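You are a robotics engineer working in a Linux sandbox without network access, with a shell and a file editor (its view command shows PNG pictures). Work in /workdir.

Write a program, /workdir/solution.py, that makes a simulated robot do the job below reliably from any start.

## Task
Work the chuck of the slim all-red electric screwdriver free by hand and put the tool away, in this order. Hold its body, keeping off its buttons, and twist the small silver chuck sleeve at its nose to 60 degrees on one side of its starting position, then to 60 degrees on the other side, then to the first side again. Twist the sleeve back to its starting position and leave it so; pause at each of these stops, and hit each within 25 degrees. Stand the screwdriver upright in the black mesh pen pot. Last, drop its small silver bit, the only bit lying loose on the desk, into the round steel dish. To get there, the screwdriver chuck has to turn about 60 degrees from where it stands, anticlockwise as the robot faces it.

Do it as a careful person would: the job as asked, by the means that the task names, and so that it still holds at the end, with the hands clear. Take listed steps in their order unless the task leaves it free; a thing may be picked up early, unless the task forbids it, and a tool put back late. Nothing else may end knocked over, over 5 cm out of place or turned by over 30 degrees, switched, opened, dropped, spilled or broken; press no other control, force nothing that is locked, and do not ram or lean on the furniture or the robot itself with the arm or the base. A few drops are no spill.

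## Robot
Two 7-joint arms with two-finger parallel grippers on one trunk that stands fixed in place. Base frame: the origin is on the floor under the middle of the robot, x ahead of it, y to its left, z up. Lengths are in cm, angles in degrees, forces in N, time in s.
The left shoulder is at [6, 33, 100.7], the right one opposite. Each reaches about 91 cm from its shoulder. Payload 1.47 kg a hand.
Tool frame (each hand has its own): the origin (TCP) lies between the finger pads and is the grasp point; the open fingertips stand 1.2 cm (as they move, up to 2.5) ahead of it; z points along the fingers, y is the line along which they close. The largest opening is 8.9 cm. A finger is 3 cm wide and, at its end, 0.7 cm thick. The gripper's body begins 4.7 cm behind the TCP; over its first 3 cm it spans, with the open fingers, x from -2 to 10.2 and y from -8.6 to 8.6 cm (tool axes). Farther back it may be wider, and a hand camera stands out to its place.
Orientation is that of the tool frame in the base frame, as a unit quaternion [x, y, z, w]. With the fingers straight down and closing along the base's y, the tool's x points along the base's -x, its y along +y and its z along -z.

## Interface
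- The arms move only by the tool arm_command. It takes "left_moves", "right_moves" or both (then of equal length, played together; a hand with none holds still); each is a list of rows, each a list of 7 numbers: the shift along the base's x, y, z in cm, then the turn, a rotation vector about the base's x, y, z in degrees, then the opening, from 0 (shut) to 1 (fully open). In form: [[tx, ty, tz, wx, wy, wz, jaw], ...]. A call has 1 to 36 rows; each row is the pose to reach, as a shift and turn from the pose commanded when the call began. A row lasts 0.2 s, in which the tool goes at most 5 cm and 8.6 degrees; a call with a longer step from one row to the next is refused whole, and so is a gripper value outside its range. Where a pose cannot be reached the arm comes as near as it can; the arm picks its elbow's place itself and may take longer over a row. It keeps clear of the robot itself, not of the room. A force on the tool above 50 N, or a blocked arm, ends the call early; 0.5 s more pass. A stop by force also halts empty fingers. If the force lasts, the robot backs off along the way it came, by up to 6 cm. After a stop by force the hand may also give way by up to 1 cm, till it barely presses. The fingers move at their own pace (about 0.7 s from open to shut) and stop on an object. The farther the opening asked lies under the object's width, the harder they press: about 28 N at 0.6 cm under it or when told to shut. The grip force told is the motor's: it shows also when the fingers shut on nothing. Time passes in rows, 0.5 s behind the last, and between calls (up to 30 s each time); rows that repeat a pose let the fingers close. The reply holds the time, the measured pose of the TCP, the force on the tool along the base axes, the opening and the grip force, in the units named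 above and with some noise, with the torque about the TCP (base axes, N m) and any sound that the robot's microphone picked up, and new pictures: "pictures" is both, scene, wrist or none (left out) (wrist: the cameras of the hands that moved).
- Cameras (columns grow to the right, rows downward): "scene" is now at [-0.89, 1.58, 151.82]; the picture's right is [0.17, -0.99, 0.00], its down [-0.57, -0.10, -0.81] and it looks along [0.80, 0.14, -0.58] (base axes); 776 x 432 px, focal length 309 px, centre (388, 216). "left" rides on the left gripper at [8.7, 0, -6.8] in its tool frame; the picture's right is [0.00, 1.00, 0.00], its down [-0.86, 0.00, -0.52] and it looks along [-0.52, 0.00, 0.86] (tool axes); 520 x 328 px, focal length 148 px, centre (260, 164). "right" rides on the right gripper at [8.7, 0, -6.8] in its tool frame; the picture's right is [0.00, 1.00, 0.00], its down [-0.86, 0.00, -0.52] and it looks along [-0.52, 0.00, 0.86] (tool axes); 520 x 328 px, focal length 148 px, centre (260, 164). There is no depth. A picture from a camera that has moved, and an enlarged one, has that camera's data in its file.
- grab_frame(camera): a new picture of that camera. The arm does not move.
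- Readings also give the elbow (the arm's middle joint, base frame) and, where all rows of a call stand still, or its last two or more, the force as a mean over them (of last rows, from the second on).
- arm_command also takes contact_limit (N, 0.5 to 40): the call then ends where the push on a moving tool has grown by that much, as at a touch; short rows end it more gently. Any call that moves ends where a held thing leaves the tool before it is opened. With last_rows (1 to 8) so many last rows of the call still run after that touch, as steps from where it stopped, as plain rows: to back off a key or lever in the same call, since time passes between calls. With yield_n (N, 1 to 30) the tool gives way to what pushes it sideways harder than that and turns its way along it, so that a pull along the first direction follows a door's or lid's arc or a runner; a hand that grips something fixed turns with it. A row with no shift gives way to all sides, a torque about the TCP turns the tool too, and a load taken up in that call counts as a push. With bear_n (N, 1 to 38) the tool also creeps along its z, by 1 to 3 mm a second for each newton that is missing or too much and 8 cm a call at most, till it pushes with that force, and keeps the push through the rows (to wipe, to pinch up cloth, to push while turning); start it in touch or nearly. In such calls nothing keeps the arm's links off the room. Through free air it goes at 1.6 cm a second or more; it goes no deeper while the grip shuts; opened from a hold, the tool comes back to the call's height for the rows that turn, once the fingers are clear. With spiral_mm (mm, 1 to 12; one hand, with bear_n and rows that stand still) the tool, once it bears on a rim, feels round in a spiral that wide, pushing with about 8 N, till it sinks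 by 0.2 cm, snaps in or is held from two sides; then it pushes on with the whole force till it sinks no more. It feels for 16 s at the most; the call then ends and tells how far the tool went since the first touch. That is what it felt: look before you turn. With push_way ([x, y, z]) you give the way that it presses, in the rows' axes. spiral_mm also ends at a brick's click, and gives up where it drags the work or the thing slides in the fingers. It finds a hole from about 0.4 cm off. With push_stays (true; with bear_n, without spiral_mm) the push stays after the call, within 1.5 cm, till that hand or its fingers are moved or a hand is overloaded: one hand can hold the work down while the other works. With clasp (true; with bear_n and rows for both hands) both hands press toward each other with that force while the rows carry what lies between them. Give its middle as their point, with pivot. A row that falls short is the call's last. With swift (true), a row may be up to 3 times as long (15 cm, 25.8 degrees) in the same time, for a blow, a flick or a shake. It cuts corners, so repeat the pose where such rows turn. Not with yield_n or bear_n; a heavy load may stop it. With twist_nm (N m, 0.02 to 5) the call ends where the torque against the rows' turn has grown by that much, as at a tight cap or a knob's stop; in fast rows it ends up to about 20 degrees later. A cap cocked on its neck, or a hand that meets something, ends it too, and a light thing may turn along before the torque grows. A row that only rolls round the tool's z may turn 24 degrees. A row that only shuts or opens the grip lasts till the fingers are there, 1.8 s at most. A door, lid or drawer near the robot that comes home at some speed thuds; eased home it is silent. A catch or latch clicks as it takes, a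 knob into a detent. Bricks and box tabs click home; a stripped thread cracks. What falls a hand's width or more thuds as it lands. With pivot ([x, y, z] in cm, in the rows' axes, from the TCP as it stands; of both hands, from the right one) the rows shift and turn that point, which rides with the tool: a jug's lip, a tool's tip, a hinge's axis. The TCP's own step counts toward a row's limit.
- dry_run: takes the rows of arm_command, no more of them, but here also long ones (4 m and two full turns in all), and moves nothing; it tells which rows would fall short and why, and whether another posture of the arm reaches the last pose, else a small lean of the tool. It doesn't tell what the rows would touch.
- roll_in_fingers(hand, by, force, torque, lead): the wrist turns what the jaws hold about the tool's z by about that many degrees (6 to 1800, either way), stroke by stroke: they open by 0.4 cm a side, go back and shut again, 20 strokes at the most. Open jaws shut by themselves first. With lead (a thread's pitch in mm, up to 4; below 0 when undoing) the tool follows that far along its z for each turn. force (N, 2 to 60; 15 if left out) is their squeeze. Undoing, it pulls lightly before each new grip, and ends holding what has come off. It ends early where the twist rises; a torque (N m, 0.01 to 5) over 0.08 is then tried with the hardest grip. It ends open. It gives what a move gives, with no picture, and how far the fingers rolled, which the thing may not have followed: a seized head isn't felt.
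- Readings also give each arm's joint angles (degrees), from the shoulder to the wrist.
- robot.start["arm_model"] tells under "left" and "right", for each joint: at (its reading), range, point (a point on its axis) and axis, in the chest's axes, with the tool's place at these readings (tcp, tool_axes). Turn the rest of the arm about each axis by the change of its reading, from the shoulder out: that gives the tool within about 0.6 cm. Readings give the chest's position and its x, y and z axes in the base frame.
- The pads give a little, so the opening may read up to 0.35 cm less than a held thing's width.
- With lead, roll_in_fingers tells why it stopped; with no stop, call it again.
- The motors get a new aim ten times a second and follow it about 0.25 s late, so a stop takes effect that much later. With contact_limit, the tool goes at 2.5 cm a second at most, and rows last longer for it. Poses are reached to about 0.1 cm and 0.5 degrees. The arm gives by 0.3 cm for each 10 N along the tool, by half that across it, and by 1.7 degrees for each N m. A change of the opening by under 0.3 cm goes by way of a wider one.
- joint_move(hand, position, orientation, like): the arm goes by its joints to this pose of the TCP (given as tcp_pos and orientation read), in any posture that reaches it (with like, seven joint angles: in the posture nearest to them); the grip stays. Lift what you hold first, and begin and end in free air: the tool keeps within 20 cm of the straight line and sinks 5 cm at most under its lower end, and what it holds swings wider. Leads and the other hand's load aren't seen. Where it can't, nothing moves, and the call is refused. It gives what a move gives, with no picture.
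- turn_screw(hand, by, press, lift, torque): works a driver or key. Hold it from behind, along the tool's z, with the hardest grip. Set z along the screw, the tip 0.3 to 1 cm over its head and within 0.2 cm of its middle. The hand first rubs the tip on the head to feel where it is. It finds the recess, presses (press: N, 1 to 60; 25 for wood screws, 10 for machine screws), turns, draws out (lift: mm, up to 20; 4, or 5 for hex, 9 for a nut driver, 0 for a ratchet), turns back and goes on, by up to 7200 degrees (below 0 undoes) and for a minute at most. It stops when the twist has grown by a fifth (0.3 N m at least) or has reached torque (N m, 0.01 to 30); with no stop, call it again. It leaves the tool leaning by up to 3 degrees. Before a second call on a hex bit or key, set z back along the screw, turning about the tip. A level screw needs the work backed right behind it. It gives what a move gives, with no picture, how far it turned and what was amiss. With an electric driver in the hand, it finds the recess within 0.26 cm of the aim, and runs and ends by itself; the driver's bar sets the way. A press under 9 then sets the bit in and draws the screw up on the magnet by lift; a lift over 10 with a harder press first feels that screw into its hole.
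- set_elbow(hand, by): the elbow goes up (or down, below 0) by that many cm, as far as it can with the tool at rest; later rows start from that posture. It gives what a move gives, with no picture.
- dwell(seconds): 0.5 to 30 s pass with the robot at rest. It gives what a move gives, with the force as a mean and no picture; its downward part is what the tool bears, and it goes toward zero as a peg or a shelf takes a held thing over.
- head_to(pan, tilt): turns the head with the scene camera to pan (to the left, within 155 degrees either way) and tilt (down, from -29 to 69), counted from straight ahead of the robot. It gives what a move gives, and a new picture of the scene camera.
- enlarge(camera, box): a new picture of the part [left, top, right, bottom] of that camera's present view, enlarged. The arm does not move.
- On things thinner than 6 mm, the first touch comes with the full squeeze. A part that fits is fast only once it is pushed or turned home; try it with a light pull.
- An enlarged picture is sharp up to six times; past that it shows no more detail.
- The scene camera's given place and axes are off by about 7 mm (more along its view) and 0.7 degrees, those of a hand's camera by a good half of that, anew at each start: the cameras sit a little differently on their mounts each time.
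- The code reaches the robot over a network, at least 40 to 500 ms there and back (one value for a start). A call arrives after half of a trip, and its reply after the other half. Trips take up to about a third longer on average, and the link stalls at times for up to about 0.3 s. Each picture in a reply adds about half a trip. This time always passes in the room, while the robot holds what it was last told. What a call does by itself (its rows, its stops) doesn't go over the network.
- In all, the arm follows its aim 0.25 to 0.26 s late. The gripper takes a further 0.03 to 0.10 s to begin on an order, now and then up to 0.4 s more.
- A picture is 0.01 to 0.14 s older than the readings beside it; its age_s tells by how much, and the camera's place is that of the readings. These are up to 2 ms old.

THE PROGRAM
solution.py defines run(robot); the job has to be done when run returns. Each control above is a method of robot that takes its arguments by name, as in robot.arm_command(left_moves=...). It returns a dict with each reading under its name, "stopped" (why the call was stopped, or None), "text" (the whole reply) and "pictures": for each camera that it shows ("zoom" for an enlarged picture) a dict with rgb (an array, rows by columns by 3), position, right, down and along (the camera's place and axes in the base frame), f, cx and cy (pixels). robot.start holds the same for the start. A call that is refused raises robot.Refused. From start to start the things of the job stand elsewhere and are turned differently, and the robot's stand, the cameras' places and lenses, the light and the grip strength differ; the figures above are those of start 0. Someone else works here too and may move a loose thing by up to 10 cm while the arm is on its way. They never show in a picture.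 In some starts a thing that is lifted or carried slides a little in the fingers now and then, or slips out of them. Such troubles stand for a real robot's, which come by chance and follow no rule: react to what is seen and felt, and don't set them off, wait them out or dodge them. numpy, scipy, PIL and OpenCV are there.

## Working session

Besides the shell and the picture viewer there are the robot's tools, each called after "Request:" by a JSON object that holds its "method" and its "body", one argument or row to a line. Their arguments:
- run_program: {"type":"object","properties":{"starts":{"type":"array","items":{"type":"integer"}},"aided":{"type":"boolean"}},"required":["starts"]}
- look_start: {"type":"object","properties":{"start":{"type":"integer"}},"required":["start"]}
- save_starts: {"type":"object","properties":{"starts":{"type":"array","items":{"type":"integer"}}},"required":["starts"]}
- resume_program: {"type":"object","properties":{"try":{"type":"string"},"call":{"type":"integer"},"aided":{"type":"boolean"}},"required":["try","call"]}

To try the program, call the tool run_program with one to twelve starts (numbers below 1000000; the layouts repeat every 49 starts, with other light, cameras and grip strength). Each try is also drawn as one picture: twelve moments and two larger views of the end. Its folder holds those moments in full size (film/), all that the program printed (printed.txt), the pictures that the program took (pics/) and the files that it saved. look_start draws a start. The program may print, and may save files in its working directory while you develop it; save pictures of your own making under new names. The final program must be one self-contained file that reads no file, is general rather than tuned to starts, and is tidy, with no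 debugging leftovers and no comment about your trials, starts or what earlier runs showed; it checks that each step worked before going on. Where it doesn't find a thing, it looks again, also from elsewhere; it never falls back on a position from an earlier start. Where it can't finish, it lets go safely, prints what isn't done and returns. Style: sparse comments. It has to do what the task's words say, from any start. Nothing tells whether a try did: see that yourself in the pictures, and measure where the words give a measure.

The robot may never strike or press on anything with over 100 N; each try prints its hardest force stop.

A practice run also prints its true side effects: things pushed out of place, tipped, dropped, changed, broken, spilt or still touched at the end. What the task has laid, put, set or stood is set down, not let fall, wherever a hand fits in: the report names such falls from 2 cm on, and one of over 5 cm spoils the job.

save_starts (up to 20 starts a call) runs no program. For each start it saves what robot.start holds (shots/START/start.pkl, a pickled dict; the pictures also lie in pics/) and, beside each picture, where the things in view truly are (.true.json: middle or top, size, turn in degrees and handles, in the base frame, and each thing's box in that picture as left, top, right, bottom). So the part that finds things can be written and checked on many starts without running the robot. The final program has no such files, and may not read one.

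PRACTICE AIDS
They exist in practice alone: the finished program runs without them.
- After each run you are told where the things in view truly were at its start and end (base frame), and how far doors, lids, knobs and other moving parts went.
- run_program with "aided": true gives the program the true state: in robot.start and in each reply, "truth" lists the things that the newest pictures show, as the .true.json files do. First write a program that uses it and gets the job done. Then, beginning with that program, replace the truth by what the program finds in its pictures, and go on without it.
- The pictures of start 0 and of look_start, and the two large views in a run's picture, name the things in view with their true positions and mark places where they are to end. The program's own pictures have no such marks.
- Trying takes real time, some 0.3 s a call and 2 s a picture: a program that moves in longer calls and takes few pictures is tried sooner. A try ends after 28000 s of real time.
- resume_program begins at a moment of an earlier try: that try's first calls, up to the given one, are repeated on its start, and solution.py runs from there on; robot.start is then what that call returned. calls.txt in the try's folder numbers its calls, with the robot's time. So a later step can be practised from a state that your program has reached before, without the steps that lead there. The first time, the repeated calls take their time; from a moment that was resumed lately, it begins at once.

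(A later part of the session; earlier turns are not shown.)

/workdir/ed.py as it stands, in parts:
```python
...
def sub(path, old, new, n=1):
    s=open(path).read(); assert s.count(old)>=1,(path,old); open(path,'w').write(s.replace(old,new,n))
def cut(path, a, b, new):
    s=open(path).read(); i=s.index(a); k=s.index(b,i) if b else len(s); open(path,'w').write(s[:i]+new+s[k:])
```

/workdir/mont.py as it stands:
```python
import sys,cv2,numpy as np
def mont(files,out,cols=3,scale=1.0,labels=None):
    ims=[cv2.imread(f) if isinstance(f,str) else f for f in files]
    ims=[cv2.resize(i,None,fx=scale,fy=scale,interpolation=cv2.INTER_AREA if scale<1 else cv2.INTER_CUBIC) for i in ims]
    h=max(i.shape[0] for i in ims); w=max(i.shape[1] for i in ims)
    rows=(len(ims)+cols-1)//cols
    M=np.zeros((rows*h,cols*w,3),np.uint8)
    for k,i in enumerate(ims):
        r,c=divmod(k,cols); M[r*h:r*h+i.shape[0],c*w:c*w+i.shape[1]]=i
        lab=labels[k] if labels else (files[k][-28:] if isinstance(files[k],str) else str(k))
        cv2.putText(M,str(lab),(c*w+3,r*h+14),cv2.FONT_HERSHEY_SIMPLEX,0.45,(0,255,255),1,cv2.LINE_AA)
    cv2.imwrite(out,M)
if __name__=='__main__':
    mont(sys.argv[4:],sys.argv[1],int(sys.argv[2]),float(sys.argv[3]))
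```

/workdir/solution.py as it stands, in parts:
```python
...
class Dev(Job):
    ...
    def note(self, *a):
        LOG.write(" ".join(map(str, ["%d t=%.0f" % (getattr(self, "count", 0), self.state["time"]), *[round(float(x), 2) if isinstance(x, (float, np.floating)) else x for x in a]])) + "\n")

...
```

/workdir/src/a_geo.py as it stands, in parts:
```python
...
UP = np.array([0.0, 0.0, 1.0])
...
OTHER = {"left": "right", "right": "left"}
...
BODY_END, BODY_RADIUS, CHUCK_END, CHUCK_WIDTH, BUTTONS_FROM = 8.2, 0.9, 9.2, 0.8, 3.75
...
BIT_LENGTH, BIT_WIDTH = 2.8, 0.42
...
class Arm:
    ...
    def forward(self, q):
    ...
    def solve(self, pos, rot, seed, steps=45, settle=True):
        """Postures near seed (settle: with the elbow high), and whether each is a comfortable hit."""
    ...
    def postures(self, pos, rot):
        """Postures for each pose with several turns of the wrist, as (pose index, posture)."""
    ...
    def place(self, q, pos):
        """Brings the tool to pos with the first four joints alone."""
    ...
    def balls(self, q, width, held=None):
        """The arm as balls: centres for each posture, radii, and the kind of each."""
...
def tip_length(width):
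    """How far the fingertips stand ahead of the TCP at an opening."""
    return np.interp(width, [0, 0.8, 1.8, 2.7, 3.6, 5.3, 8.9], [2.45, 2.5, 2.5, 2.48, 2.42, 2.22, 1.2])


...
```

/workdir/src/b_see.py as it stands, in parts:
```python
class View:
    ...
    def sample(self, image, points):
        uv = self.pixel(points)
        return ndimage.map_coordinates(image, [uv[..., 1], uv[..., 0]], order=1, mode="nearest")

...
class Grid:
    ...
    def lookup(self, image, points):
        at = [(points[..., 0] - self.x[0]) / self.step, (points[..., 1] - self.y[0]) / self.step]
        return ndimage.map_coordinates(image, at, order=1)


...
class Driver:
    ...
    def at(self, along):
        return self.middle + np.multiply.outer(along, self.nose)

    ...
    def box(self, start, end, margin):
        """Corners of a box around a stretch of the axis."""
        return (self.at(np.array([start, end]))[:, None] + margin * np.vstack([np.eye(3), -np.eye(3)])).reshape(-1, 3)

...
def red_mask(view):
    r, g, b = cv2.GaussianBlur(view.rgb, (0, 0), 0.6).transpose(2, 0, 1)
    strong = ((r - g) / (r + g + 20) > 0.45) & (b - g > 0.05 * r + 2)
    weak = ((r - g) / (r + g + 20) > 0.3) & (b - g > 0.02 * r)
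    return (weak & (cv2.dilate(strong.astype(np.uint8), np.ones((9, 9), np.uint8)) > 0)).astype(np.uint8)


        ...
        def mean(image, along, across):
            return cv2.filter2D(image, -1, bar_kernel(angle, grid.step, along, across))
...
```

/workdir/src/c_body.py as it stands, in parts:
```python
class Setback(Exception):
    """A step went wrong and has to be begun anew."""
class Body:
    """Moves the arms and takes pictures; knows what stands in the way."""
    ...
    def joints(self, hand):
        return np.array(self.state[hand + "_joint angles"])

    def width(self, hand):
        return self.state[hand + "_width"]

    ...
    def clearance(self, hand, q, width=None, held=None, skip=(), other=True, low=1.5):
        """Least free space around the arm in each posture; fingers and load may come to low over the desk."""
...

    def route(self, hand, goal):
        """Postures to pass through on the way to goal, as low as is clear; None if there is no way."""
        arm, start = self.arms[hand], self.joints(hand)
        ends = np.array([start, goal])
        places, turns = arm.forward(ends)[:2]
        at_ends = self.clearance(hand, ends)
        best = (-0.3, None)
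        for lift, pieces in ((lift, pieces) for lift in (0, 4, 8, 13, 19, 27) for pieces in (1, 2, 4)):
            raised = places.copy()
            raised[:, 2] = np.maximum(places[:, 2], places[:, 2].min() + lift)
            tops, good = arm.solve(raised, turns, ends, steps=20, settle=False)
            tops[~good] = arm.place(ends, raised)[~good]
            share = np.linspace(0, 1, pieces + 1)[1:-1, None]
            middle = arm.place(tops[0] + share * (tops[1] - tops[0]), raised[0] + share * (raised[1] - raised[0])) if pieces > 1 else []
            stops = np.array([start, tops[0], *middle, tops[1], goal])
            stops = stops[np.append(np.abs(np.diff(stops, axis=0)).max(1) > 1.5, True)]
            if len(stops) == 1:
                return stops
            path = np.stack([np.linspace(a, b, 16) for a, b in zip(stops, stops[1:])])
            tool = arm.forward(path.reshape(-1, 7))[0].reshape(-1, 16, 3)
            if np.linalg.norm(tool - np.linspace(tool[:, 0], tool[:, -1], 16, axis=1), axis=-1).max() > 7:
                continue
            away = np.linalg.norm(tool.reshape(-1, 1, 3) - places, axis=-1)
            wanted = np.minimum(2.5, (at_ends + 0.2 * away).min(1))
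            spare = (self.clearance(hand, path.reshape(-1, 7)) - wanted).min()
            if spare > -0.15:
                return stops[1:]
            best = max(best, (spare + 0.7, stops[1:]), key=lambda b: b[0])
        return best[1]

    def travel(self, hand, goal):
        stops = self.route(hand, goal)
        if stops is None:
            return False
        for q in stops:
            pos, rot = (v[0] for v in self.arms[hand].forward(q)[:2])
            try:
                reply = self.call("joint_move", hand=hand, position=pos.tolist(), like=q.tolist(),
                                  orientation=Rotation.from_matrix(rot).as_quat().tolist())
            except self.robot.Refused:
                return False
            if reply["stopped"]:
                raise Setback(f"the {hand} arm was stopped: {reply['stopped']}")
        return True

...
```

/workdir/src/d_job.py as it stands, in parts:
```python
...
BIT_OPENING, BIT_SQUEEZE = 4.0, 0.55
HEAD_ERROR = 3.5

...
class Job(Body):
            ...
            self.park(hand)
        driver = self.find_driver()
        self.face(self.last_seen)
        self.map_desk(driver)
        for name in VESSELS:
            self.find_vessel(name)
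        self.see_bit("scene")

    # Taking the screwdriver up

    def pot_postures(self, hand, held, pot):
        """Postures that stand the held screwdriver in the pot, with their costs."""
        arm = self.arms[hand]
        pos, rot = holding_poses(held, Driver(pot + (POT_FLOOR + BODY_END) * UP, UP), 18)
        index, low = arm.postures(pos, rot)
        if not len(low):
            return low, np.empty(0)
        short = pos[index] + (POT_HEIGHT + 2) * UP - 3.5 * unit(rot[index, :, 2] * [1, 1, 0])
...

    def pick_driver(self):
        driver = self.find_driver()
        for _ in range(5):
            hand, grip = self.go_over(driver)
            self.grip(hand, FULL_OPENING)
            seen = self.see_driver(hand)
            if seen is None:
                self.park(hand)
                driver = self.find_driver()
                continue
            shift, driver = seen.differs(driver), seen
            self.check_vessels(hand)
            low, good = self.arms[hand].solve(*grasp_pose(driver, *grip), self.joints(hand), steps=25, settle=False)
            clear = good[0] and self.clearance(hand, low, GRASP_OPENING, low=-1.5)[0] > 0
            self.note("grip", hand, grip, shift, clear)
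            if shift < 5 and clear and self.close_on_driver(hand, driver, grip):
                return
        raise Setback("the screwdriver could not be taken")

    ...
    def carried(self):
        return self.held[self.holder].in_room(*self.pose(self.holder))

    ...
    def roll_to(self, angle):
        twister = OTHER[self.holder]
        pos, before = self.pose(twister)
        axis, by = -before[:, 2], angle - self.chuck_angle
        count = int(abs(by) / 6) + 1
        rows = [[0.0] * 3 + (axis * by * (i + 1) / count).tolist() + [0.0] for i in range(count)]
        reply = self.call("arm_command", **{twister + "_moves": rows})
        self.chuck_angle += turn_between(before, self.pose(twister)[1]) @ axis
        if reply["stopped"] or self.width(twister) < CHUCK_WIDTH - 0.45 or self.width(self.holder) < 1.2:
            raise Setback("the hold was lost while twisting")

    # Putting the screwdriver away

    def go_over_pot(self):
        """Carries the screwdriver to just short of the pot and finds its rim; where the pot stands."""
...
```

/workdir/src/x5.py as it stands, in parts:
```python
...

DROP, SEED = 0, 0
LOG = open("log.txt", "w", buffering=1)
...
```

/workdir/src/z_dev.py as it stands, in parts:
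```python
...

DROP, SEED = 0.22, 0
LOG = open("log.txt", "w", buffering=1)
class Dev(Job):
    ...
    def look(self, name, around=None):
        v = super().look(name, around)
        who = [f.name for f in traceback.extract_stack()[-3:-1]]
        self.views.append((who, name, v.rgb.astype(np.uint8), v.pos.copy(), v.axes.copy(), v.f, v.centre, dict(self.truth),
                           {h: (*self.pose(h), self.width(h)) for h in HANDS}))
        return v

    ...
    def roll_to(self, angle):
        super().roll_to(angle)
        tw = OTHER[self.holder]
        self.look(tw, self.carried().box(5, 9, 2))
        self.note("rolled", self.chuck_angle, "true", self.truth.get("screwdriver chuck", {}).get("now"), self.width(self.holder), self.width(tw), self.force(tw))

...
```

```bash
cd /workdir && cat src/b_see.py; cat lib.py; cat ed.py; cat sm.sh
```

```text
class View:
    """A picture with its camera."""

    def __init__(self, picture, position=None, axes=None):
        self.rgb = np.asarray(picture["rgb"])[..., :3].astype(np.float32)
        self.pos = np.array(picture["position"] if position is None else position, float)
        self.axes = np.array([picture[k] for k in ("right", "down", "along")]) if axes is None else axes
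        self.f = picture["f"]
        self.centre = np.array([picture["cx"], picture["cy"]]) - 0.5
        self.size = np.array(self.rgb.shape[1::-1])
        self.light = np.log(self.rgb.mean(2) + 10)

    def pixel(self, points):
        d = (np.asarray(points) - self.pos) @ self.axes.T
        return self.centre + self.f * d[..., :2] / np.maximum(d[..., 2:], 1e-3)

    def sees(self, points, border=0):
        uv = self.pixel(points)
        return ((uv >= border) & (uv <= self.size - 1 - border)).all(-1)

    def rays(self, uv):
        xy = (np.asarray(uv, float) - self.centre) / self.f
        return unit(xy @ self.axes[:2] + self.axes[2])

    def on_plane(self, uv, z):
        rays = self.rays(uv)
        return self.pos + rays * (z - self.pos[2]) / np.minimum(rays[..., 2:], -1e-3)

    def scale(self, point):
        """Pixels per cm at a point."""
        return self.f / max((point - self.pos) @ self.axes[2], 1e-3)

    def sample(self, image, points):
        uv = self.pixel(points)
        return ndimage.map_coordinates(image, [uv[..., 1], uv[..., 0]], order=1, mode="nearest")

    def plan(self, image, grid, z):
        """The image as seen from straight above on the level z, and where that is in view."""
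        points = grid.points(z)
        uv = self.pixel(points).astype(np.float32)
        blur = 0.35 * grid.step * self.scale(points.mean((0, 1)))
        if blur > 0.5:
            image = cv2.GaussianBlur(image, (0, 0), min(blur, 3))
        return cv2.remap(image, uv[..., 0], uv[..., 1], cv2.INTER_LINEAR, None, cv2.BORDER_REPLICATE), self.sees(points)


class Grid:
    """A raster on the desk; rows run along x, columns along y."""

    def __init__(self, low, high, step):
        self.step = step
        self.x, self.y = (np.arange(low[i], high[i] + step, step) for i in (0, 1))

    @classmethod
    def around(cls, point, reach, step):
        return cls(np.asarray(point)[:2] - reach, np.asarray(point)[:2] + reach, step)

    def points(self, z):
        return np.stack([*np.meshgrid(self.x, self.y, indexing="ij"), np.full((len(self.x), len(self.y)), z)], -1)

    def lookup(self, image, points):
        at = [(points[..., 0] - self.x[0]) / self.step, (points[..., 1] - self.y[0]) / self.step]
        return ndimage.map_coordinates(image, at, order=1)


def refine(cost, start, step):
    start = np.asarray(start, float)
    simplex = start + np.vstack([np.zeros(len(start)), np.eye(len(start)) * step])
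    found = optimize.minimize(cost, start, method="Nelder-Mead", options=dict(initial_simplex=simplex, xatol=0.005, fatol=1e-4))
    return found.x, found.fun


def mount_shift(view, tcp, tool, width):
    """How far a hand camera sits from its given place (tool axes), judged by the open fingers' outline."""
    edges = (((1.5, 0.3, 1.18), (1.5, 0.78, 1.18), (0, 0, 1), 8), ((1.2, 0.085, 1.155), (-1.1, 0.085, 1.155), (0, -1, 0), 10),
             ((-1.47, 0.085, 0.8), (-1.47, 0.085, -2.0), (0, -1, 0), 12), ((1.5, 0.88, 1.1), (1.5, 0.88, -0.2), (0, 1, 0), 8))
    points = np.vstack([(np.linspace(a, b, n) + [0, width / 2, 0]) * [1, s, 1] for s in (1, -1) for a, b, _, n in edges])
    normals = np.vstack([np.tile(np.multiply(out, [1, s, 1]), (n, 1)) for s in (1, -1) for _, _, out, n in edges])
    image = cv2.GaussianBlur(np.log(view.rgb.max(2) + 12), (0, 0), 0.7)

    def contrast(shift, gap):
        outer, inner = (view.sample(image, (points + g * normals - shift[..., None, :]) @ tool.T + tcp) for g in (gap, -gap))
        return np.tanh((outer - inner) / 0.8).mean(-1)

    steps = np.arange(-1.2, 1.21, 0.1)
    shifts = np.stack(np.meshgrid(steps, steps, steps * 1.4), -1).reshape(-1, 3)
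    shift, cost = refine(lambda s: -contrast(s, 0.04), shifts[np.argmax(contrast(shifts, 0.12))], 0.06)
    return shift, -cost


WHOLE, TAIL_PART = (-99, 99), (-99, -1)


class Driver:
    """Pose of the screwdriver: the middle of its body and the direction of its nose."""

    def __init__(self, middle, nose):
        self.middle, self.nose = np.array(middle, float), unit(nose)

    def at(self, along):
        return self.middle + np.multiply.outer(along, self.nose)

    def in_tool(self, pos, rot):
        return Driver((self.middle - pos) @ rot, self.nose @ rot)

    def in_room(self, pos, rot):
        return Driver(pos + rot @ self.middle, rot @ self.nose)

    def differs(self, other):
        ends = np.array([-BODY_END, BODY_END])
        return np.linalg.norm(self.at(ends) - other.at(ends), axis=1).max()

    def box(self, start, end, margin):
        """Corners of a box around a stretch of the axis."""
        return (self.at(np.array([start, end]))[:, None] + margin * np.vstack([np.eye(3), -np.eye(3)])).reshape(-1, 3)

    def across(self):
        return frame(self.nose, np.eye(3)[np.argmin(np.abs(self.nose))])[:, :2].T

    def surface(self, across):
        angle = np.linspace(0, 2 * np.pi, 28, endpoint=False)
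        ring = np.column_stack([np.cos(angle), np.sin(angle)]) @ (across - np.outer(across @ self.nose, self.nose))
        return np.vstack([self.at(s) + r * unit(ring) for s, r in BODY_PROFILE])

    def passing(self, origin, rays):
        """Where along the axis each ray passes, and how far from it."""
        d, c = self.middle - origin, rays @ self.nose
        along = ((rays @ d) * c - d @ self.nose) / np.maximum(1 - c * c, 1e-6)
        return along, np.linalg.norm(np.cross(self.at(along) - origin, rays), axis=-1)


def red_mask(view):
    r, g, b = cv2.GaussianBlur(view.rgb, (0, 0), 0.6).transpose(2, 0, 1)
    strong = ((r - g) / (r + g + 20) > 0.45) & (b - g > 0.05 * r + 2)
    weak = ((r - g) / (r + g + 20) > 0.3) & (b - g > 0.02 * r)
    return (weak & (cv2.dilate(strong.astype(np.uint8), np.ones((9, 9), np.uint8)) > 0)).astype(np.uint8)


def outline_gap(hull, uv):
    """Signed distance of pixels from a convex outline, positive outside."""
    edge = np.roll(hull, -1, 0) - hull
    normal = np.column_stack([edge[:, 1], -edge[:, 0]]) / (np.linalg.norm(edge, axis=1, keepdims=True) + 1e-9)
    return (uv @ normal.T - (hull * normal).sum(1)).max(1)


def hull_of(uv):
    return uv[cv2.convexHull(uv.astype(np.float32), returnPoints=False)[:, 0]]


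def red_outline(view, guess, reach, span):
    """Points of the outline of the red body near a guess, within a span of its length."""
    red = red_mask(view)
    kept = [np.empty((0, 2))]
    for contour in cv2.findContours(red, cv2.RETR_EXTERNAL, cv2.CHAIN_APPROX_NONE)[0]:
        uv = contour[:, 0].astype(float)
        along, gap = guess.passing(view.pos, view.rays(uv))
        near = (gap < BODY_RADIUS + reach) & (np.abs(along) < BODY_END + reach + 3)
        if len(uv) > 12 and near.mean() > 0.5:
            kept.append(uv[near & (along > span[0]) & (along < span[1])])
    uv = np.vstack(kept)
    if len(uv) < 3:
        return uv
    columns, rows = uv.astype(int).T
    inward = np.column_stack([g[rows, columns] for g in np.gradient(cv2.GaussianBlur(red.astype(np.float32), (0, 0), 1.5))[::-1]])
    outward = -unit(inward + 1e-9)
    steps = np.arange(-2.0, 3.1, 0.25)
    probes = uv[:, None] + steps[:, None] * outward[:, None]
    redness = cv2.GaussianBlur((view.rgb @ np.float32([1, -2, 1])) / (view.rgb[..., 0] + 120), (0, 0), 0.7)
    fall = np.clip(-np.gradient(ndimage.map_coordinates(redness, probes.T[::-1], order=1, mode="nearest"), axis=0), 1e-6, None) ** 3
    uv = uv + (steps @ fall / fall.sum(0))[:, None] * outward
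    uv = uv[(outline_gap(hull_of(uv), uv) > -2.0) & ((uv > 3) & (uv < view.size - 4)).all(1)]
    return uv[:: max(1, len(uv) // 200)]


def fit_driver(sights, guess, shifts, swings, reach=1.5):
    """Fits the body to its outline in (view, span) pairs; None if it isn't there.

    The rows of shifts and swings are the ways in which its middle and its ends may be off, each about as long as is likely.
    """
    outlines = [red_outline(view, guess, reach, span) for view, span in sights]
    if min(map(len, outlines)) < 25:
        return None
    across = guess.across()

    def pose(v):
        return Driver(guess.middle + v[: len(shifts)] @ shifts, guess.nose + v[len(shifts): -len(sights)] @ swings / BODY_END)

    def misfit(v):
        surface = pose(v).surface(across)
        gaps = [(outline_gap(hull_of(view.pixel(surface)), uv) - 0.3 * bleed) / view.scale(guess.middle)
                for (view, _), uv, bleed in zip(sights, outlines, v[-len(sights):])]
        return np.concatenate([*gaps, 0.03 * v])

    v = np.zeros(len(shifts) + len(swings) + len(sights))
    for softness in (1.0, 0.2, 0.04):
        v = optimize.least_squares(misfit, v, loss="cauchy", f_scale=softness, max_nfev=25,
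                                   jac=lambda v: optimize.approx_fprime(v, misfit, 0.01)).x
    coarsest = min(view.scale(guess.middle) for view, _ in sights)
    return pose(v) if np.percentile(np.abs(misfit(v)), 70) < 0.06 + 0.8 / coarsest else None


def fit_lying(view, span, guess, rise=False):
    return fit_driver([(view, span)], guess, np.eye(3)[: 3 if rise else 2], np.cross(UP, guess.nose)[None])


def chuck_contrast(view, driver, red):
    """How much more the place of the chuck stands out than the same place at the other end."""
    side = np.cross(UP, driver.nose)
    blue = np.log(view.rgb[..., 2] + 10)
    along = np.arange(BODY_END - 1.0, BODY_END + 1.0, 0.05)
    stands_out = []
    for sign in (1, -1):
        end = along[view.sample(red.astype(np.float32), driver.at(sign * along)) > 0.5].max(initial=along[0])
        axis = driver.at(sign * (end + np.linspace(0.25, 0.8, 5)))[:, None]
        if not view.sees(axis).all():
            return 0.0
        chuck = view.sample(blue, axis + np.outer(np.linspace(-0.3, 0.3, 7), side))
        beside = view.sample(blue, axis + np.outer([-1.1, -0.75, 0.75, 1.1], side))
        stands_out.append(np.percentile(chuck, 70) - np.percentile(beside, 60))
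    return stands_out[0] - stands_out[1]


def find_lying_driver(view, desk, last_nose=np.zeros(3)):
    """The screwdriver lying wholly in view, or None, and how plain it is which end is its nose."""
    red = cv2.morphologyEx(red_mask(view), cv2.MORPH_CLOSE, np.ones((3, 3), np.uint8))
    count, labels, stats, _ = cv2.connectedComponentsWithStats(red)
    for label in np.argsort(-stats[1:, cv2.CC_STAT_AREA])[:8] + 1:
        if stats[label, cv2.CC_STAT_AREA] < 25:
            break
        points = view.on_plane(np.argwhere(labels == label)[:, ::-1], desk + BODY_RADIUS)
        middle = points.mean(0)
        axes = np.linalg.svd(points - middle, full_matrices=False)[2]
        low, high = np.percentile((points - middle) @ axes.T, [0.3, 99.7], axis=0)
        length, width = (high - low)[:2]
        if not (14.0 < length < 20.0 and 0.9 < width < 4.5 and np.hypot(*middle[:2]) < 120):
            continue
        close = view.pos[2] - desk < 40
        driver = fit_lying(view, WHOLE, Driver(middle + axes[0] * (low[0] + high[0]) / 2, axes[0]), close)
        if driver is not None:
            contrast = chuck_contrast(view, driver, red) + 0.25 * (driver.nose @ last_nose)
            guess = Driver(driver.middle, driver.nose * (1 if contrast >= 0 else -1))
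            return fit_lying(view, WHOLE, guess, close) or guess, abs(contrast)
    return None, 0.0


def circle(count):
    angle = np.linspace(0, 2 * np.pi, count, endpoint=False)
    return np.column_stack([np.cos(angle), np.sin(angle), np.zeros(count)])


def pot_score(view, places):
    """How well the two dark hoops of a pot show at these foot points."""
    ring, light = circle(40), view.light
    total = shown = 0
    for height, weight in ((POT_HEIGHT - 0.35, 0.6), (0.4, 0.4)):
        middle = places[..., None, :] + height * UP
        hoop = middle + (POT_RADIUS - 0.08) * ring
        rays = unit(hoop - view.pos)
        normal = unit(np.cross(rays, np.cross(UP, ring)))
        half = 0.3 + 0.42 * np.abs(normal[..., 2:])
        on, a, b = (view.sample(light, hoop + k * half * normal) for k in (0, 1, -1))
        dark = np.tanh((0.7 * np.minimum(a, b) + 0.3 * np.maximum(a, b) - on) / 0.3)
        seen = view.sees(hoop)
        total, shown = total + weight * (dark * seen).mean(-1), shown + weight * seen.mean(-1)
    return total / np.maximum(shown, 0.65)


def dish_score(view, places):
    """How well the edges of a dish's rim and floor show at these foot points, with plain desk around."""
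    ring, light = circle(48), view.light
    around = view.sample(light, places[..., None, :] + DISH_HEIGHT / 2 * UP + (DISH_RADIUS + 3) * ring)
    total = -0.5 * np.median(np.tanh(np.abs(np.diff(around)) / 0.3), axis=-1)
    for height, radius, weight in ((DISH_HEIGHT - 0.05, DISH_RADIUS - 0.1, 0.65), (DISH_FLOOR, 6.2, 0.35)):
        edge = places[..., None, :] + height * UP + radius * ring
        on, a, b, c, d = (view.sample(light, edge + step) for step in
                          (0, 0.35 * ring, -0.35 * ring, 0.35 * np.cross(UP, ring), -0.35 * np.cross(UP, ring)))
        sharp = np.abs(a - on) + np.abs(b - on) - np.abs(c - on) - np.abs(d - on)
        total = total + weight * (np.tanh(sharp / 0.3) * view.sees(edge)).mean(-1)
    return total


def find_round(view, score, places):
    """The best of these foot points for a round thing, refined, with its score."""
    places = places[view.sees(places + 4 * UP) | view.sees(places + POT_HEIGHT * UP)]
    if not len(places):
        return None, 0.0
    values = np.concatenate([score(view, part) for part in np.array_split(places, 1 + len(places) // 3000)])
    found = [refine(lambda v: -score(view, np.array([*v, p[2]])), p[:2], 0.2) for p in places[np.argsort(-values)[:4]]]
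    xy, cost = min(found, key=lambda f: f[1])
    return np.array([*xy, places[0, 2]]), -cost


def bar_kernel(angle, step, along, across):
    half = int(2.6 / step)
    x, y = np.mgrid[-half: half + 1, -half: half + 1] * step
    u, v = x * np.cos(angle) + y * np.sin(angle), y * np.cos(angle) - x * np.sin(angle)
    inside = [np.clip((size / 2 - np.abs(w - middle)) / step + 0.5, 0, 1) for w, (middle, size) in ((u, along), (v, across))]
    kernel = inside[0] * inside[1]
    return (kernel / kernel.sum()).astype(np.float32)


def bare_desk(view, grid, desk, near):
    """Where the plain grey desk top shows, going by its looks around a point on it."""
    rgb, seen = view.plan(view.rgb, grid, desk)
    logs = cv2.GaussianBlur(np.log(rgb + 10), (0, 0), 0.7)
    light = logs.mean(2)
    tint = logs - light[..., None]
    rough = cv2.blur(np.abs(light - cv2.blur(light, (5, 5))), (3, 3))
    smooth = seen & (rough < 0.05) & (np.linalg.norm(tint, axis=2) < 0.35)
    around = smooth & (np.linalg.norm(grid.points(desk) - near, axis=-1) < 11)
    if around.sum() < 20:
        return np.zeros_like(seen)
    brighter = light - np.median(light[around])
    plain = smooth & (np.linalg.norm(tint - np.median(tint[around], 0), axis=2) < 0.14) & (brighter < 0.6) & (brighter > -0.7)
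    labels, _ = ndimage.label(ndimage.binary_opening(plain, iterations=2))
    return (labels > 0) & np.isin(labels, labels[around])


def find_bits(view, grid, level, allowed, count):
    """Short bright bars on the level, the likeliest first, as (score, middle, direction)."""
    light, seen = view.plan(view.light, grid, level + BIT_WIDTH / 2)
    coarse = cv2.resize(light, None, fx=0.25, fy=0.25, interpolation=cv2.INTER_AREA)
    ground = ndimage.median_filter(coarse, 2 * int(0.3 / grid.step) + 1)
    relief = light - cv2.resize(ground, light.shape[::-1], interpolation=cv2.INTER_LINEAR)
    bright = np.clip(relief, 0, None)
    marked = np.minimum(bright + 0.5 * np.clip(-relief, 0, None), 0.7)
    angles = np.radians(np.arange(0, 180, 10))
    scores = []
    for angle in angles:
        def mean(image, along, across):
            return cv2.filter2D(image, -1, bar_kernel(angle, grid.step, along, across))
        bar = np.min([mean(marked, (u, 0.85), (0, BIT_WIDTH)) for u in (-0.85, 0, 0.85)], 0)
        beyond = np.max([mean(bright, (u, 0.7), (0, 0.7)) for u in (-2.1, 2.1)], 0)
        beside = np.max([mean(bright, (0, BIT_LENGTH), (v, 0.6)) for v in (-0.8, 0.8)], 0)
        scores.append(0.5 * bar + 0.5 * mean(np.minimum(bright, 0.7), (0, 2.6), (0, BIT_WIDTH)) - 1.5 * beyond - 2 * beside)
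    best = np.max(scores, 0) * allowed * (cv2.erode(seen.astype(np.uint8), np.ones((3, 3), np.uint8), iterations=int(2 / grid.step)) > 0)
    points, found = grid.points(level + BIT_WIDTH / 2), []
    for _ in range(count):
        at = np.unravel_index(np.argmax(best), best.shape)
        angle = angles[np.argmax([s[at] for s in scores])]
        found.append((float(best[at]), points[at], heading(np.degrees(angle))))
        best[np.linalg.norm(points - points[at], axis=-1) < 2.5] = 0
    return found


def measure_bit(view, near, level, reach, on_steel=False):
    """Middle and direction of a grey thing near that point with the bit's size and plain ground around it, or None."""
    grid = Grid.around(near, reach + 2.6, 0.04)
    light, seen = view.plan(view.light, grid, level + BIT_WIDTH / 2)
    tint = np.log(view.plan(view.rgb, grid, level + BIT_WIDTH / 2)[0] + 10) - light[..., None]
    coarse = cv2.resize(light, None, fx=0.25, fy=0.25, interpolation=cv2.INTER_AREA)
    relief = cv2.GaussianBlur(light, (0, 0), 0.6) - cv2.resize(ndimage.median_filter(coarse, 9), light.shape[::-1])
    points, found, leeway = grid.points(level + BIT_WIDTH / 2), [], 1.3 if on_steel else 1.0
    for limit in (0.12, 0.15, 0.2, 0.26):
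        marked = ((relief > limit) | (relief < -(1.0 if on_steel else 1.5) * limit)) & seen
        marked = cv2.morphologyEx(marked.astype(np.uint8), cv2.MORPH_CLOSE, np.ones((5, 5), np.uint8))
        labels, count = ndimage.label(ndimage.binary_fill_holes(marked))
        for label in np.flatnonzero(np.bincount(labels.ravel())[1:] * grid.step ** 2 > 0.5) + 1:
            spot = labels == label
            middle = points[spot].mean(0)
            axes = np.linalg.svd(points[spot] - middle, full_matrices=False)[2]
            along, across = ((points - middle) @ axis for axis in axes[:2])
            offset, length = (along[spot].min() + along[spot].max()) / 2, np.ptp(along[spot])
            middle = middle + offset * axes[0]
            width = np.percentile(np.histogram(along[spot], 8)[0], 70) * grid.step ** 2 * 8 / length
            slim = np.percentile(np.abs(across[spot]), 97) < 0.42 * leeway
            sized = abs(length - 2.95) < 0.65 * leeway ** 2 and abs(width - 0.51) < 0.21 * leeway
            if not (slim and sized and np.linalg.norm((middle - near)[:2]) < reach):
                continue
            out = np.hypot(np.clip(np.abs(along - offset) - length / 2, 0, None), across)
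            ground = (out > 0.6) & (out < 1.3) & seen
            ground_tint = np.median(tint[ground], 0)
            grey = np.linalg.norm(ground_tint) < 0.42 and np.linalg.norm(np.median(tint[spot], 0) - ground_tint) < 0.2
            stands_out = np.percentile(np.abs(relief[spot]) if on_steel else relief[spot], 95) > 0.3
            if grey and stands_out and np.percentile(np.abs(relief[ground]), 75) < 0.14:
                found.append((abs(length - 2.9) + 3 * abs(width - 0.48), middle, axes[0]))
    return min(found, key=lambda f: f[0])[1:] if found else None
import pickle,glob,time,sys
exec(''.join(open('/workdir/src/%s.py'%n).read() for n in ('a_geo','b_see','c_body','d_job')))
from mont import mont
np.set_printoptions(precision=2,suppress=True,linewidth=200)
def views(run):
    out=[]
    for who,name,rgb,pos,axes,f,centre,truth,hands in pickle.load(open(glob.glob('/workdir/runs/'+run+'/views.pkl')[0],'rb')):
        v=View(dict(rgb=rgb,f=f,cx=centre[0]+.5,cy=centre[1]+.5),pos,axes); v.who=who; v.name=name; v.truth=truth; v.hands=hands
        out.append(v)
    return out
def bgr(v): return v.rgb[...,::-1].astype(np.uint8).copy()
def true_driver(v):
    return Driver(v.truth['red electric screwdriver']['centre'],v.truth['screwdriver chuck']['axis'])
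def draw(im,v,d,col=(0,255,0)):
    cv2.polylines(im,[np.round(hull_of(v.pixel(d.surface(d.across())))*8).astype(np.int32)],True,col,1,cv2.LINE_AA,3); return im
def load_job(run):
    j=Job.__new__(Job); j.__dict__.update(pickle.load(open(glob.glob('/workdir/runs/'+run+'/job.pkl')[0],'rb')))
    j.note=print
    def conv(x):
        if isinstance(x,tuple) and x and isinstance(x[0],str) and x[0]=='OBJ':
            o=globals()[x[1]].__new__(globals()[x[1]]); o.__dict__.update(x[2]); return o
        if isinstance(x,dict): return {k:conv(v) for k,v in x.items()}
        if isinstance(x,tuple): return tuple(conv(v) for v in x)
        return x
    j.__dict__.update(conv(j.__dict__)); return j
A,B,C,D,Z=('src/%s.py'%n for n in ('a_geo','b_see','c_body','d_job','z_dev'))
def sub(path, old, new, n=1):
    s=open(path).read(); assert s.count(old)>=1,(path,old); open(path,'w').write(s.replace(old,new,n))
def cut(path, a, b, new):
    s=open(path).read(); i=s.index(a); k=s.index(b,i) if b else len(s); open(path,'w').write(s[:i]+new+s[k:])
#!/bin/bash
# summary of the newest batch
cd /workdir; n=${1:-$(ls runs | tail -1 | cut -c1-3)}
for d in runs/${n}_*; do echo "== $d"; grep -hE "STOPPED|SETBACK|HOLD|Error|${2:-zzzz}" $d/log.txt | cut -c1-${3:-190}; grep -h rolled $d/log.txt | awk '{printf "%s ",$6} END {print ""}'; done
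```

```bash
cd /workdir && cat > mk.sh <<'EOF'
#!/bin/bash
cd /workdir
if [ "$1" = final ]; then cat src/a_geo.py src/b_see.py src/c_body.py src/d_job.py | grep -v 'self\.note(' > solution.py
else cat src/a_geo.py src/b_see.py src/c_body.py src/d_job.py src/${1:-z_dev}.py > solution.py; fi
python3 -c "import ast;ast.parse(open('/workdir/solution.py').read())" && wc -l solution.py
EOF
./mk.sh final
```

```text
1479 solution.py
```

Request:
{"method": "run_program", "body": {
  "starts": [78,80,81]
}}

```text
start 78: the program ran to its end; ended at 175 s after 132 calls; force stops 0; side effects: none; picture: runs/024_start78/film.png
truly, at the start (base frame, cm): red electric screwdriver middle [45.3, -0.4, 75.9], turned 128.0 degrees; pen pot top [61.7, -16.7, 75.4], turned 102.0 degrees; dish top [58.2, 47.8, 76.4], turned -173.0 degrees; pen pot middle [61.7, -16.7, 79.9], turned 102.0 degrees; marker pen middle [72.5, -21.0, 75.9], turned -84.0 degrees; black adapter plug middle [74.5, -5.6, 75.4], turned -160.0 degrees
truly, at the end (base frame, cm): red electric screwdriver middle [62.1, -17.7, 83.6], turned -71.0 degrees; pen pot top [61.7, -16.7, 75.4], turned 102.0 degrees; fitted cross bit middle [58.2, 47.8, 76.6], turned -61.0 degrees; dish top [58.2, 47.8, 76.4], turned -173.0 degrees; steel parts dish middle [58.2, 47.8, 77.1], turned -173.0 degrees
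truly, parts that move: screwdriver chuck turns from 0 (shut) to 360 (open) degrees: 0 at the start, -0.1 to 0 on the way, -0.1 at the end; keyboard second shift key slides from 0 (shut) to 3 (open) mm: -0 at the start, -0 to -0 on the way, -0 at the end; keyboard right arrow key slides from 0 (shut) to 3 (open) mm: -0 at the start, -0 to -0 on the way, -0 at the end; mouse menu button slides from 0 (shut) to 1 (open) mm: -0 at the start, -0 to -0 on the way, -0 at the end; keyboard down arrow key slides from 0 (shut) to 3 (open) mm: -0 at the start, -0 to -0 on the way, -0 at the end; mouse main button slides from 0 (shut) to 1 (open) mm: -0 at the start, -0 to -0 on the way, -0 at the end; mouse wheel turns from 0 (shut) to 360 (open) degrees: 0 at the start, 0 to 0 on the way, 0 at the end; keyboard page down key slides from 0 (shut) to 3 (open) mm: -0 at the start, -0 to -0 on the way, -0 at the end
The chuck is worked free, the screwdriver stands in the pot and the bit lies in the dish.

start 80: the program ran to its end; ended at 166 s after 124 calls; force stops 0; side effects: none; picture: runs/024_start80/film.png
truly, at the start (base frame, cm): red electric screwdriver middle [63.2, -0.2, 75.9], turned -123.0 degrees; pen pot top [56.4, -18.9, 75.4], turned -42.0 degrees; dish top [48.3, 29.8, 76.4], turned 128.0 degrees; steel parts dish middle [48.3, 29.8, 77.1], turned 128.0 degrees; pen pot middle [56.4, -18.9, 79.9], turned -42.0 degrees; drive adapter cable middle [70.7, 38.3, 75.5]; keyboard second control key middle [76.4, 23.6, 77.1], slid to -0.0 (shut 0.0, open 0.3); keyboard left arrow key middle [76.4, 21.6, 77.1], slid to -0.0 (shut 0.0, open 0.3); keyboard fn key middle [76.5, 25.5, 77.1], slid to -0.0 (shut 0.0, open 0.3); keyboard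 right arrow key middle [76.4, 17.8, 77.1], slid to -0.0 (shut 0.0, open 0.3); keyboard second shift key middle [78.3, 22.3, 77.2], slid to -0.0 (shut 0.0, open 0.3); keyboard space key middle [76.5, 34.3, 77.1], slid to -0.0 (shut 0.0, open 0.3); keyboard enter key middle [80.2, 20.9, 77.4], slid to -0.0 (shut 0.0, open 0.3); marker pen middle [72.5, -26.0, 75.9], turned -84.0 degrees; small pocket drive middle [79.3, 14.3, 76.0], turned -77.0 degrees; black adapter plug middle [74.5, -10.6, 75.4], turned -160.0 degrees
truly, at the end (base frame, cm): red electric screwdriver middle [57.0, -20.0, 83.6], turned -157.0 degrees; pen pot top [56.4, -18.9, 75.4], turned -42.0 degrees; fitted cross bit middle [48.2, 29.8, 76.6], turned -63.0 degrees; dish top [48.3, 29.8, 76.4], turned 128.0 degrees; steel parts dish middle [48.3, 29.8, 77.1], turned 128.0 degrees
truly, parts that move: keyboard second control key slides from 0 (shut) to 3 (open) mm: -0 at the start, -0 to -0 on the way, -0 at the end; keyboard left arrow key slides from 0 (shut) to 3 (open) mm: -0 at the start, -0 to -0 on the way, -0 at the end; keyboard fn key slides from 0 (shut) to 3 (open) mm: -0 at the start, -0 to -0 on the way, -0 at the end; keyboard right arrow key slides from 0 (shut) to 3 (open) mm: -0 at the start, -0 to -0 on the way, -0 at the end; keyboard second shift key slides from 0 (shut) to 3 (open) mm: -0 at the start, -0 to -0 on the way, -0 at the end; keyboard space key slides from 0 (shut) to 3 (open) mm: -0 at the start, -0 to -0 on the way, -0 at the end; keyboard enter key slides from 0 (shut) to 3 (open) mm: -0 at the start, -0 to -0 on the way, -0 at the end; keyboard down arrow key slides from 0 (shut) to 3 (open) mm: -0 at the start, -0 to -0 on the way, -0 at the end
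The chuck is worked free, the screwdriver stands in the pot and the bit lies in the dish.

start 81: the program ran to its end; ended at 156 s after 127 calls; force stops 0; side effects: none; picture: runs/024_start81/film.png
truly, at the start (base frame, cm): red electric screwdriver middle [60.1, 11.5, 75.9], turned -169.0 degrees; pen pot top [60.7, -18.2, 75.4], turned -56.0 degrees; dish top [49.4, 44.8, 76.4], turned 33.0 degrees; steel parts dish middle [49.4, 44.8, 77.1], turned 33.0 degrees; drive adapter cable middle [70.7, 38.3, 75.5]; pen pot middle [60.7, -18.2, 79.9], turned -56.0 degrees; keyboard second alt key middle [76.5, 27.4, 77.1], slid to -0.0 (shut 0.0, open 0.3); keyboard fn key middle [76.5, 25.5, 77.1], slid to -0.0 (shut 0.0, open 0.3); keyboard second control key middle [76.4, 23.6, 77.1], slid to -0.0 (shut 0.0, open 0.3); keyboard left arrow key middle [76.4, 21.6, 77.1], slid to -0.0 (shut 0.0, open 0.3); keyboard space key middle [76.5, 34.3, 77.1], slid to -0.0 (shut 0.0, open 0.3); keyboard down arrow key middle [76.4, 19.7, 77.1], slid to -0.0 (shut 0.0, open 0.3); keyboard right arrow key middle [76.4, 17.8, 77.1], slid to -0.0 (shut 0.0, open 0.3); keyboard second shift key middle [78.3, 22.3, 77.2], slid to -0.0 (shut 0.0, open 0.3); keyboard up arrow key middle [78.3, 19.7, 77.2], slid to -0.0 (shut 0.0, open 0.3); keyboard alt key middle [76.6, 41.4, 77.1], slid to -0.0 (shut 0.0, open 0.3)
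truly, at the end (base frame, cm): red electric screwdriver middle [61.5, -18.4, 83.6], turned -8.0 degrees; pen pot top [60.7, -18.2, 75.4], turned -56.0 degrees; fitted cross bit middle [48.0, 44.6, 76.6], turned -62.0 degrees; dish top [49.4, 44.8, 76.4], turned 33.0 degrees; steel parts dish middle [49.4, 44.8, 77.1], turned 33.0 degrees
truly, parts that move: keyboard second alt key slides from 0 (shut) to 3 (open) mm: -0 at the start, -0 to -0 on the way, -0 at the end; keyboard fn key slides from 0 (shut) to 3 (open) mm: -0 at the start, -0 to -0 on the way, -0 at the end; keyboard second control key slides from 0 (shut) to 3 (open) mm: -0 at the start, -0 to -0 on the way, -0 at the end; keyboard left arrow key slides from 0 (shut) to 3 (open) mm: -0 at the start, -0 to -0 on the way, -0 at the end; keyboard space key slides from 0 (shut) to 3 (open) mm: -0 at the start, -0 to -0 on the way, -0 at the end; keyboard down arrow key slides from 0 (shut) to 3 (open) mm: -0 at the start, -0 to -0 on the way, -0 at the end; keyboard right arrow key slides from 0 (shut) to 3 (open) mm: -0 at the start, -0 to -0 on the way, -0 at the end; keyboard second shift key slides from 0 (shut) to 3 (open) mm: -0 at the start, -0 to -0 on the way, -0 at the end
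The chuck is worked free, the screwdriver stands in the pot and the bit lies in the dish.
```

```bash
cd /workdir && cp -r src src_bak1 && python3 - <<'EOF'
exec(open('ed.py').read())
cut(C,'    def route(self, hand, goal):','    def travel(self, hand, goal):','''    def spare(self, hand, stops):
        """How much more room than is wanted there is on the way through these postures."""
        path = np.linspace(stops[:-1], stops[1:], 16, axis=1).reshape(-1, 7)
        tool = self.arms[hand].forward(path)[0]
        legs = tool.reshape(-1, 16, 3)
        if np.linalg.norm(legs - np.linspace(legs[:, 0], legs[:, -1], 16, axis=1), axis=-1).max() > 7:
            return -np.inf
        room = self.clearance(hand, path)
        away = np.linalg.norm(tool[:, None] - tool[[0, -1]], axis=-1)
        return (room - np.minimum(2.5, (room[[0, -1]] + 0.2 * away).min(1))).min()

    def route(self, hand, goal):
        """Postures to pass through on the way to goal; None if there is no way."""
        arm, start = self.arms[hand], self.joints(hand)
        ends = np.array([start, goal])
        places, turns = arm.forward(ends)[:2]
        best = (-1.0, None)
        for lift, pieces in itertools.product((0, 4, 8, 13, 19, 27), (1, 2, 4)):
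            raised = places.copy()
            raised[:, 2] = np.maximum(places[:, 2], places[:, 2].min() + lift)
            tops, good = arm.solve(raised, turns, ends, steps=20, settle=False)
            tops[~good] = arm.place(ends, raised)[~good]
            share = np.linspace(0, 1, pieces + 1)[1:-1, None]
            middle = arm.place(tops[0] + share * (tops[1] - tops[0]), raised[0] + share * (raised[1] - raised[0])) if pieces > 1 else []
            stops = np.array([start, tops[0], *middle, tops[1], goal])
            stops = stops[np.append(np.abs(np.diff(stops, axis=0)).max(1) > 1.5, True)]
            if len(stops) == 1:
                return stops
            spare = self.spare(hand, stops)
            if spare > -0.15:
                return stops[1:]
            best = max(best, (spare, stops[1:]), key=lambda b: b[0])
        return best[1]

    def thin_out(self, hand, path):
        """Few postures of a path, without its first, that keep close to it and are clear; None if there are none."""
        straight = np.linspace(path[0], path[-1], 30)
        tools = [pos[:, None] + 7 * rot.transpose(0, 2, 1) for pos, rot, *_ in map(self.arms[hand].forward, (path, straight))]
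        off = np.linalg.norm(tools[0][:, None] - tools[1], axis=-1).max(2).min(1)
        if off.max() < 3 and self.spare(hand, path[[0, -1]]) > -0.5:
            return [path[-1]]
        if len(path) < 3:
            return None
        split = 1 + np.argmax(off[1:-1])
        first, rest = self.thin_out(hand, path[: split + 1]), self.thin_out(hand, path[split:])
        return first and rest and first + rest

''')
sub(D,'''    # Taking the screwdriver up
''','''    # Carrying

    def hazard(self, hand, path):
        """The harm to be feared if the load slips out along a path: it scatters the wider the higher it is."""
        pos, rot = self.arms[hand].forward(path)[:2]
        load = pos + rot @ (self.held[hand].middle if self.held[hand] else tip_length(BIT_LENGTH) * UP)
        height = load[:, 2] - self.desk
        harm = height + 3 * np.clip(0.75 * height + 3 - self.grid.lookup(self.room, load), 0, None)
        steps = np.linalg.norm(np.diff(load, axis=0), axis=1) + 0.15 * np.abs(np.diff(path, axis=0)).max(1)
        return steps @ (harm[1:] + harm[:-1]) / 2

    def low_paths(self, hand, goal):
        """Ways to goal that hug the desk: straight or bowed, with the turning done early, late or all along."""
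        arm, start = self.arms[hand], self.joints(hand)
        here, there = arm.forward([start, goal])[0] * [1, 1, 0]
        share, levels = np.linspace(0, 1, 19), self.desk + np.arange(5, 40, 1.5)
        for lead, bow in itertools.product((0, 0.45, -0.45), (0, 0.2, -0.2)):
            moved, turned = (np.clip((share - max(k, 0)) / (1 - abs(k)), 0, 1) for k in (-lead, lead))
            ground = here + np.outer(moved, there - here) + np.outer(bow * np.sin(np.pi * moved), np.cross(UP, there - here))
            points = (ground[:, None] + np.outer(levels, UP)).reshape(-1, 3)
            q = arm.place(np.repeat(start + np.outer(turned, goal - start), len(levels), 0), points)
            centres, radii, _ = arm.balls(q, self.width(hand), self.held[hand])
            grazing = (centres[..., 2] - radii < self.desk + CLUTTER_HEIGHT) & (self.grid.lookup(self.room, centres) < 1)
            clear = ((self.clearance(hand, q) > 3) & ~grazing.any(1)).reshape(len(share), -1)
            if clear.any(1).all():
                lowest = ndimage.grey_dilation(clear.argmax(1), structure=[-6, -4, -2, 0, 0, 0, -2, -4, -6])
                yield np.vstack([start, q[np.arange(len(share)) * len(levels) + lowest], goal])

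    def route(self, hand, goal):
        if hand in (self.holder, self.bit_hand):
            for path in sorted(self.low_paths(hand, goal), key=lambda path: self.hazard(hand, path)):
                stops = self.thin_out(hand, path)
                if stops:
                    return stops
        return super().route(hand, goal)

    # Taking the screwdriver up
''')
sub(D,'HEAD_ERROR = 3.5','HEAD_ERROR, CLUTTER_HEIGHT = 3.5, 5.0')
sub(D,'''            raise Setback("the hold was lost while twisting")
''','''            raise Setback("the hold was lost while twisting")
        view = self.look(twister, self.carried().box(2, CHUCK_END, 2.5))
        if view.sample(red_mask(view), self.carried().at(np.linspace(2, BODY_END, 20))).sum() < 3:
            raise Setback("the screwdriver doesn't show at the twisting fingers")
''')
sub(Z,'''        tw = OTHER[self.holder]
        self.look(tw, self.carried().box(5, 9, 2))
''','''        tw = OTHER[self.holder]
''')
sub(Z,'''    def pick_driver(self):''','''    def route(self, hand, goal):
        t0 = time.process_time()
        stops = super().route(hand, goal)
        if hand in (self.holder, self.bit_hand):
            t1 = time.process_time() - t0
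            out = []
            for s in (stops, Body.route(self, hand, goal)):
                if s is None: out.append(None); continue
                s = np.vstack([self.joints(hand), s])
                path = np.linspace(s[:-1], s[1:], 16, axis=1).reshape(-1, 7)
                p = self.arms[hand].forward(path)[0]
                out.append("n=%d hz=%d zmax=%.0f zmean=%.0f xmin=%.0f" % (len(s) - 1, self.hazard(hand, path), p[:, 2].max() - self.desk, p[:, 2].mean() - self.desk, p[:, 0].min()))
            self.note("ROUTE", traceback.extract_stack()[-3].name, *out, "cpu", t1)
            self.routes = getattr(self, "routes", []) + [(hand, goal, {k: v for k, v in self.state.items() if k.startswith(("left", "right"))}, self.held[hand] and self.held[hand].__dict__, dict(self.obstacles))]
        return stops

    def pick_driver(self):''')
sub(Z,'DROP, SEED = 0.22, 0','DROP, SEED = 0, 0')
EOF
./mk.sh
```

```text
1676 solution.py
```

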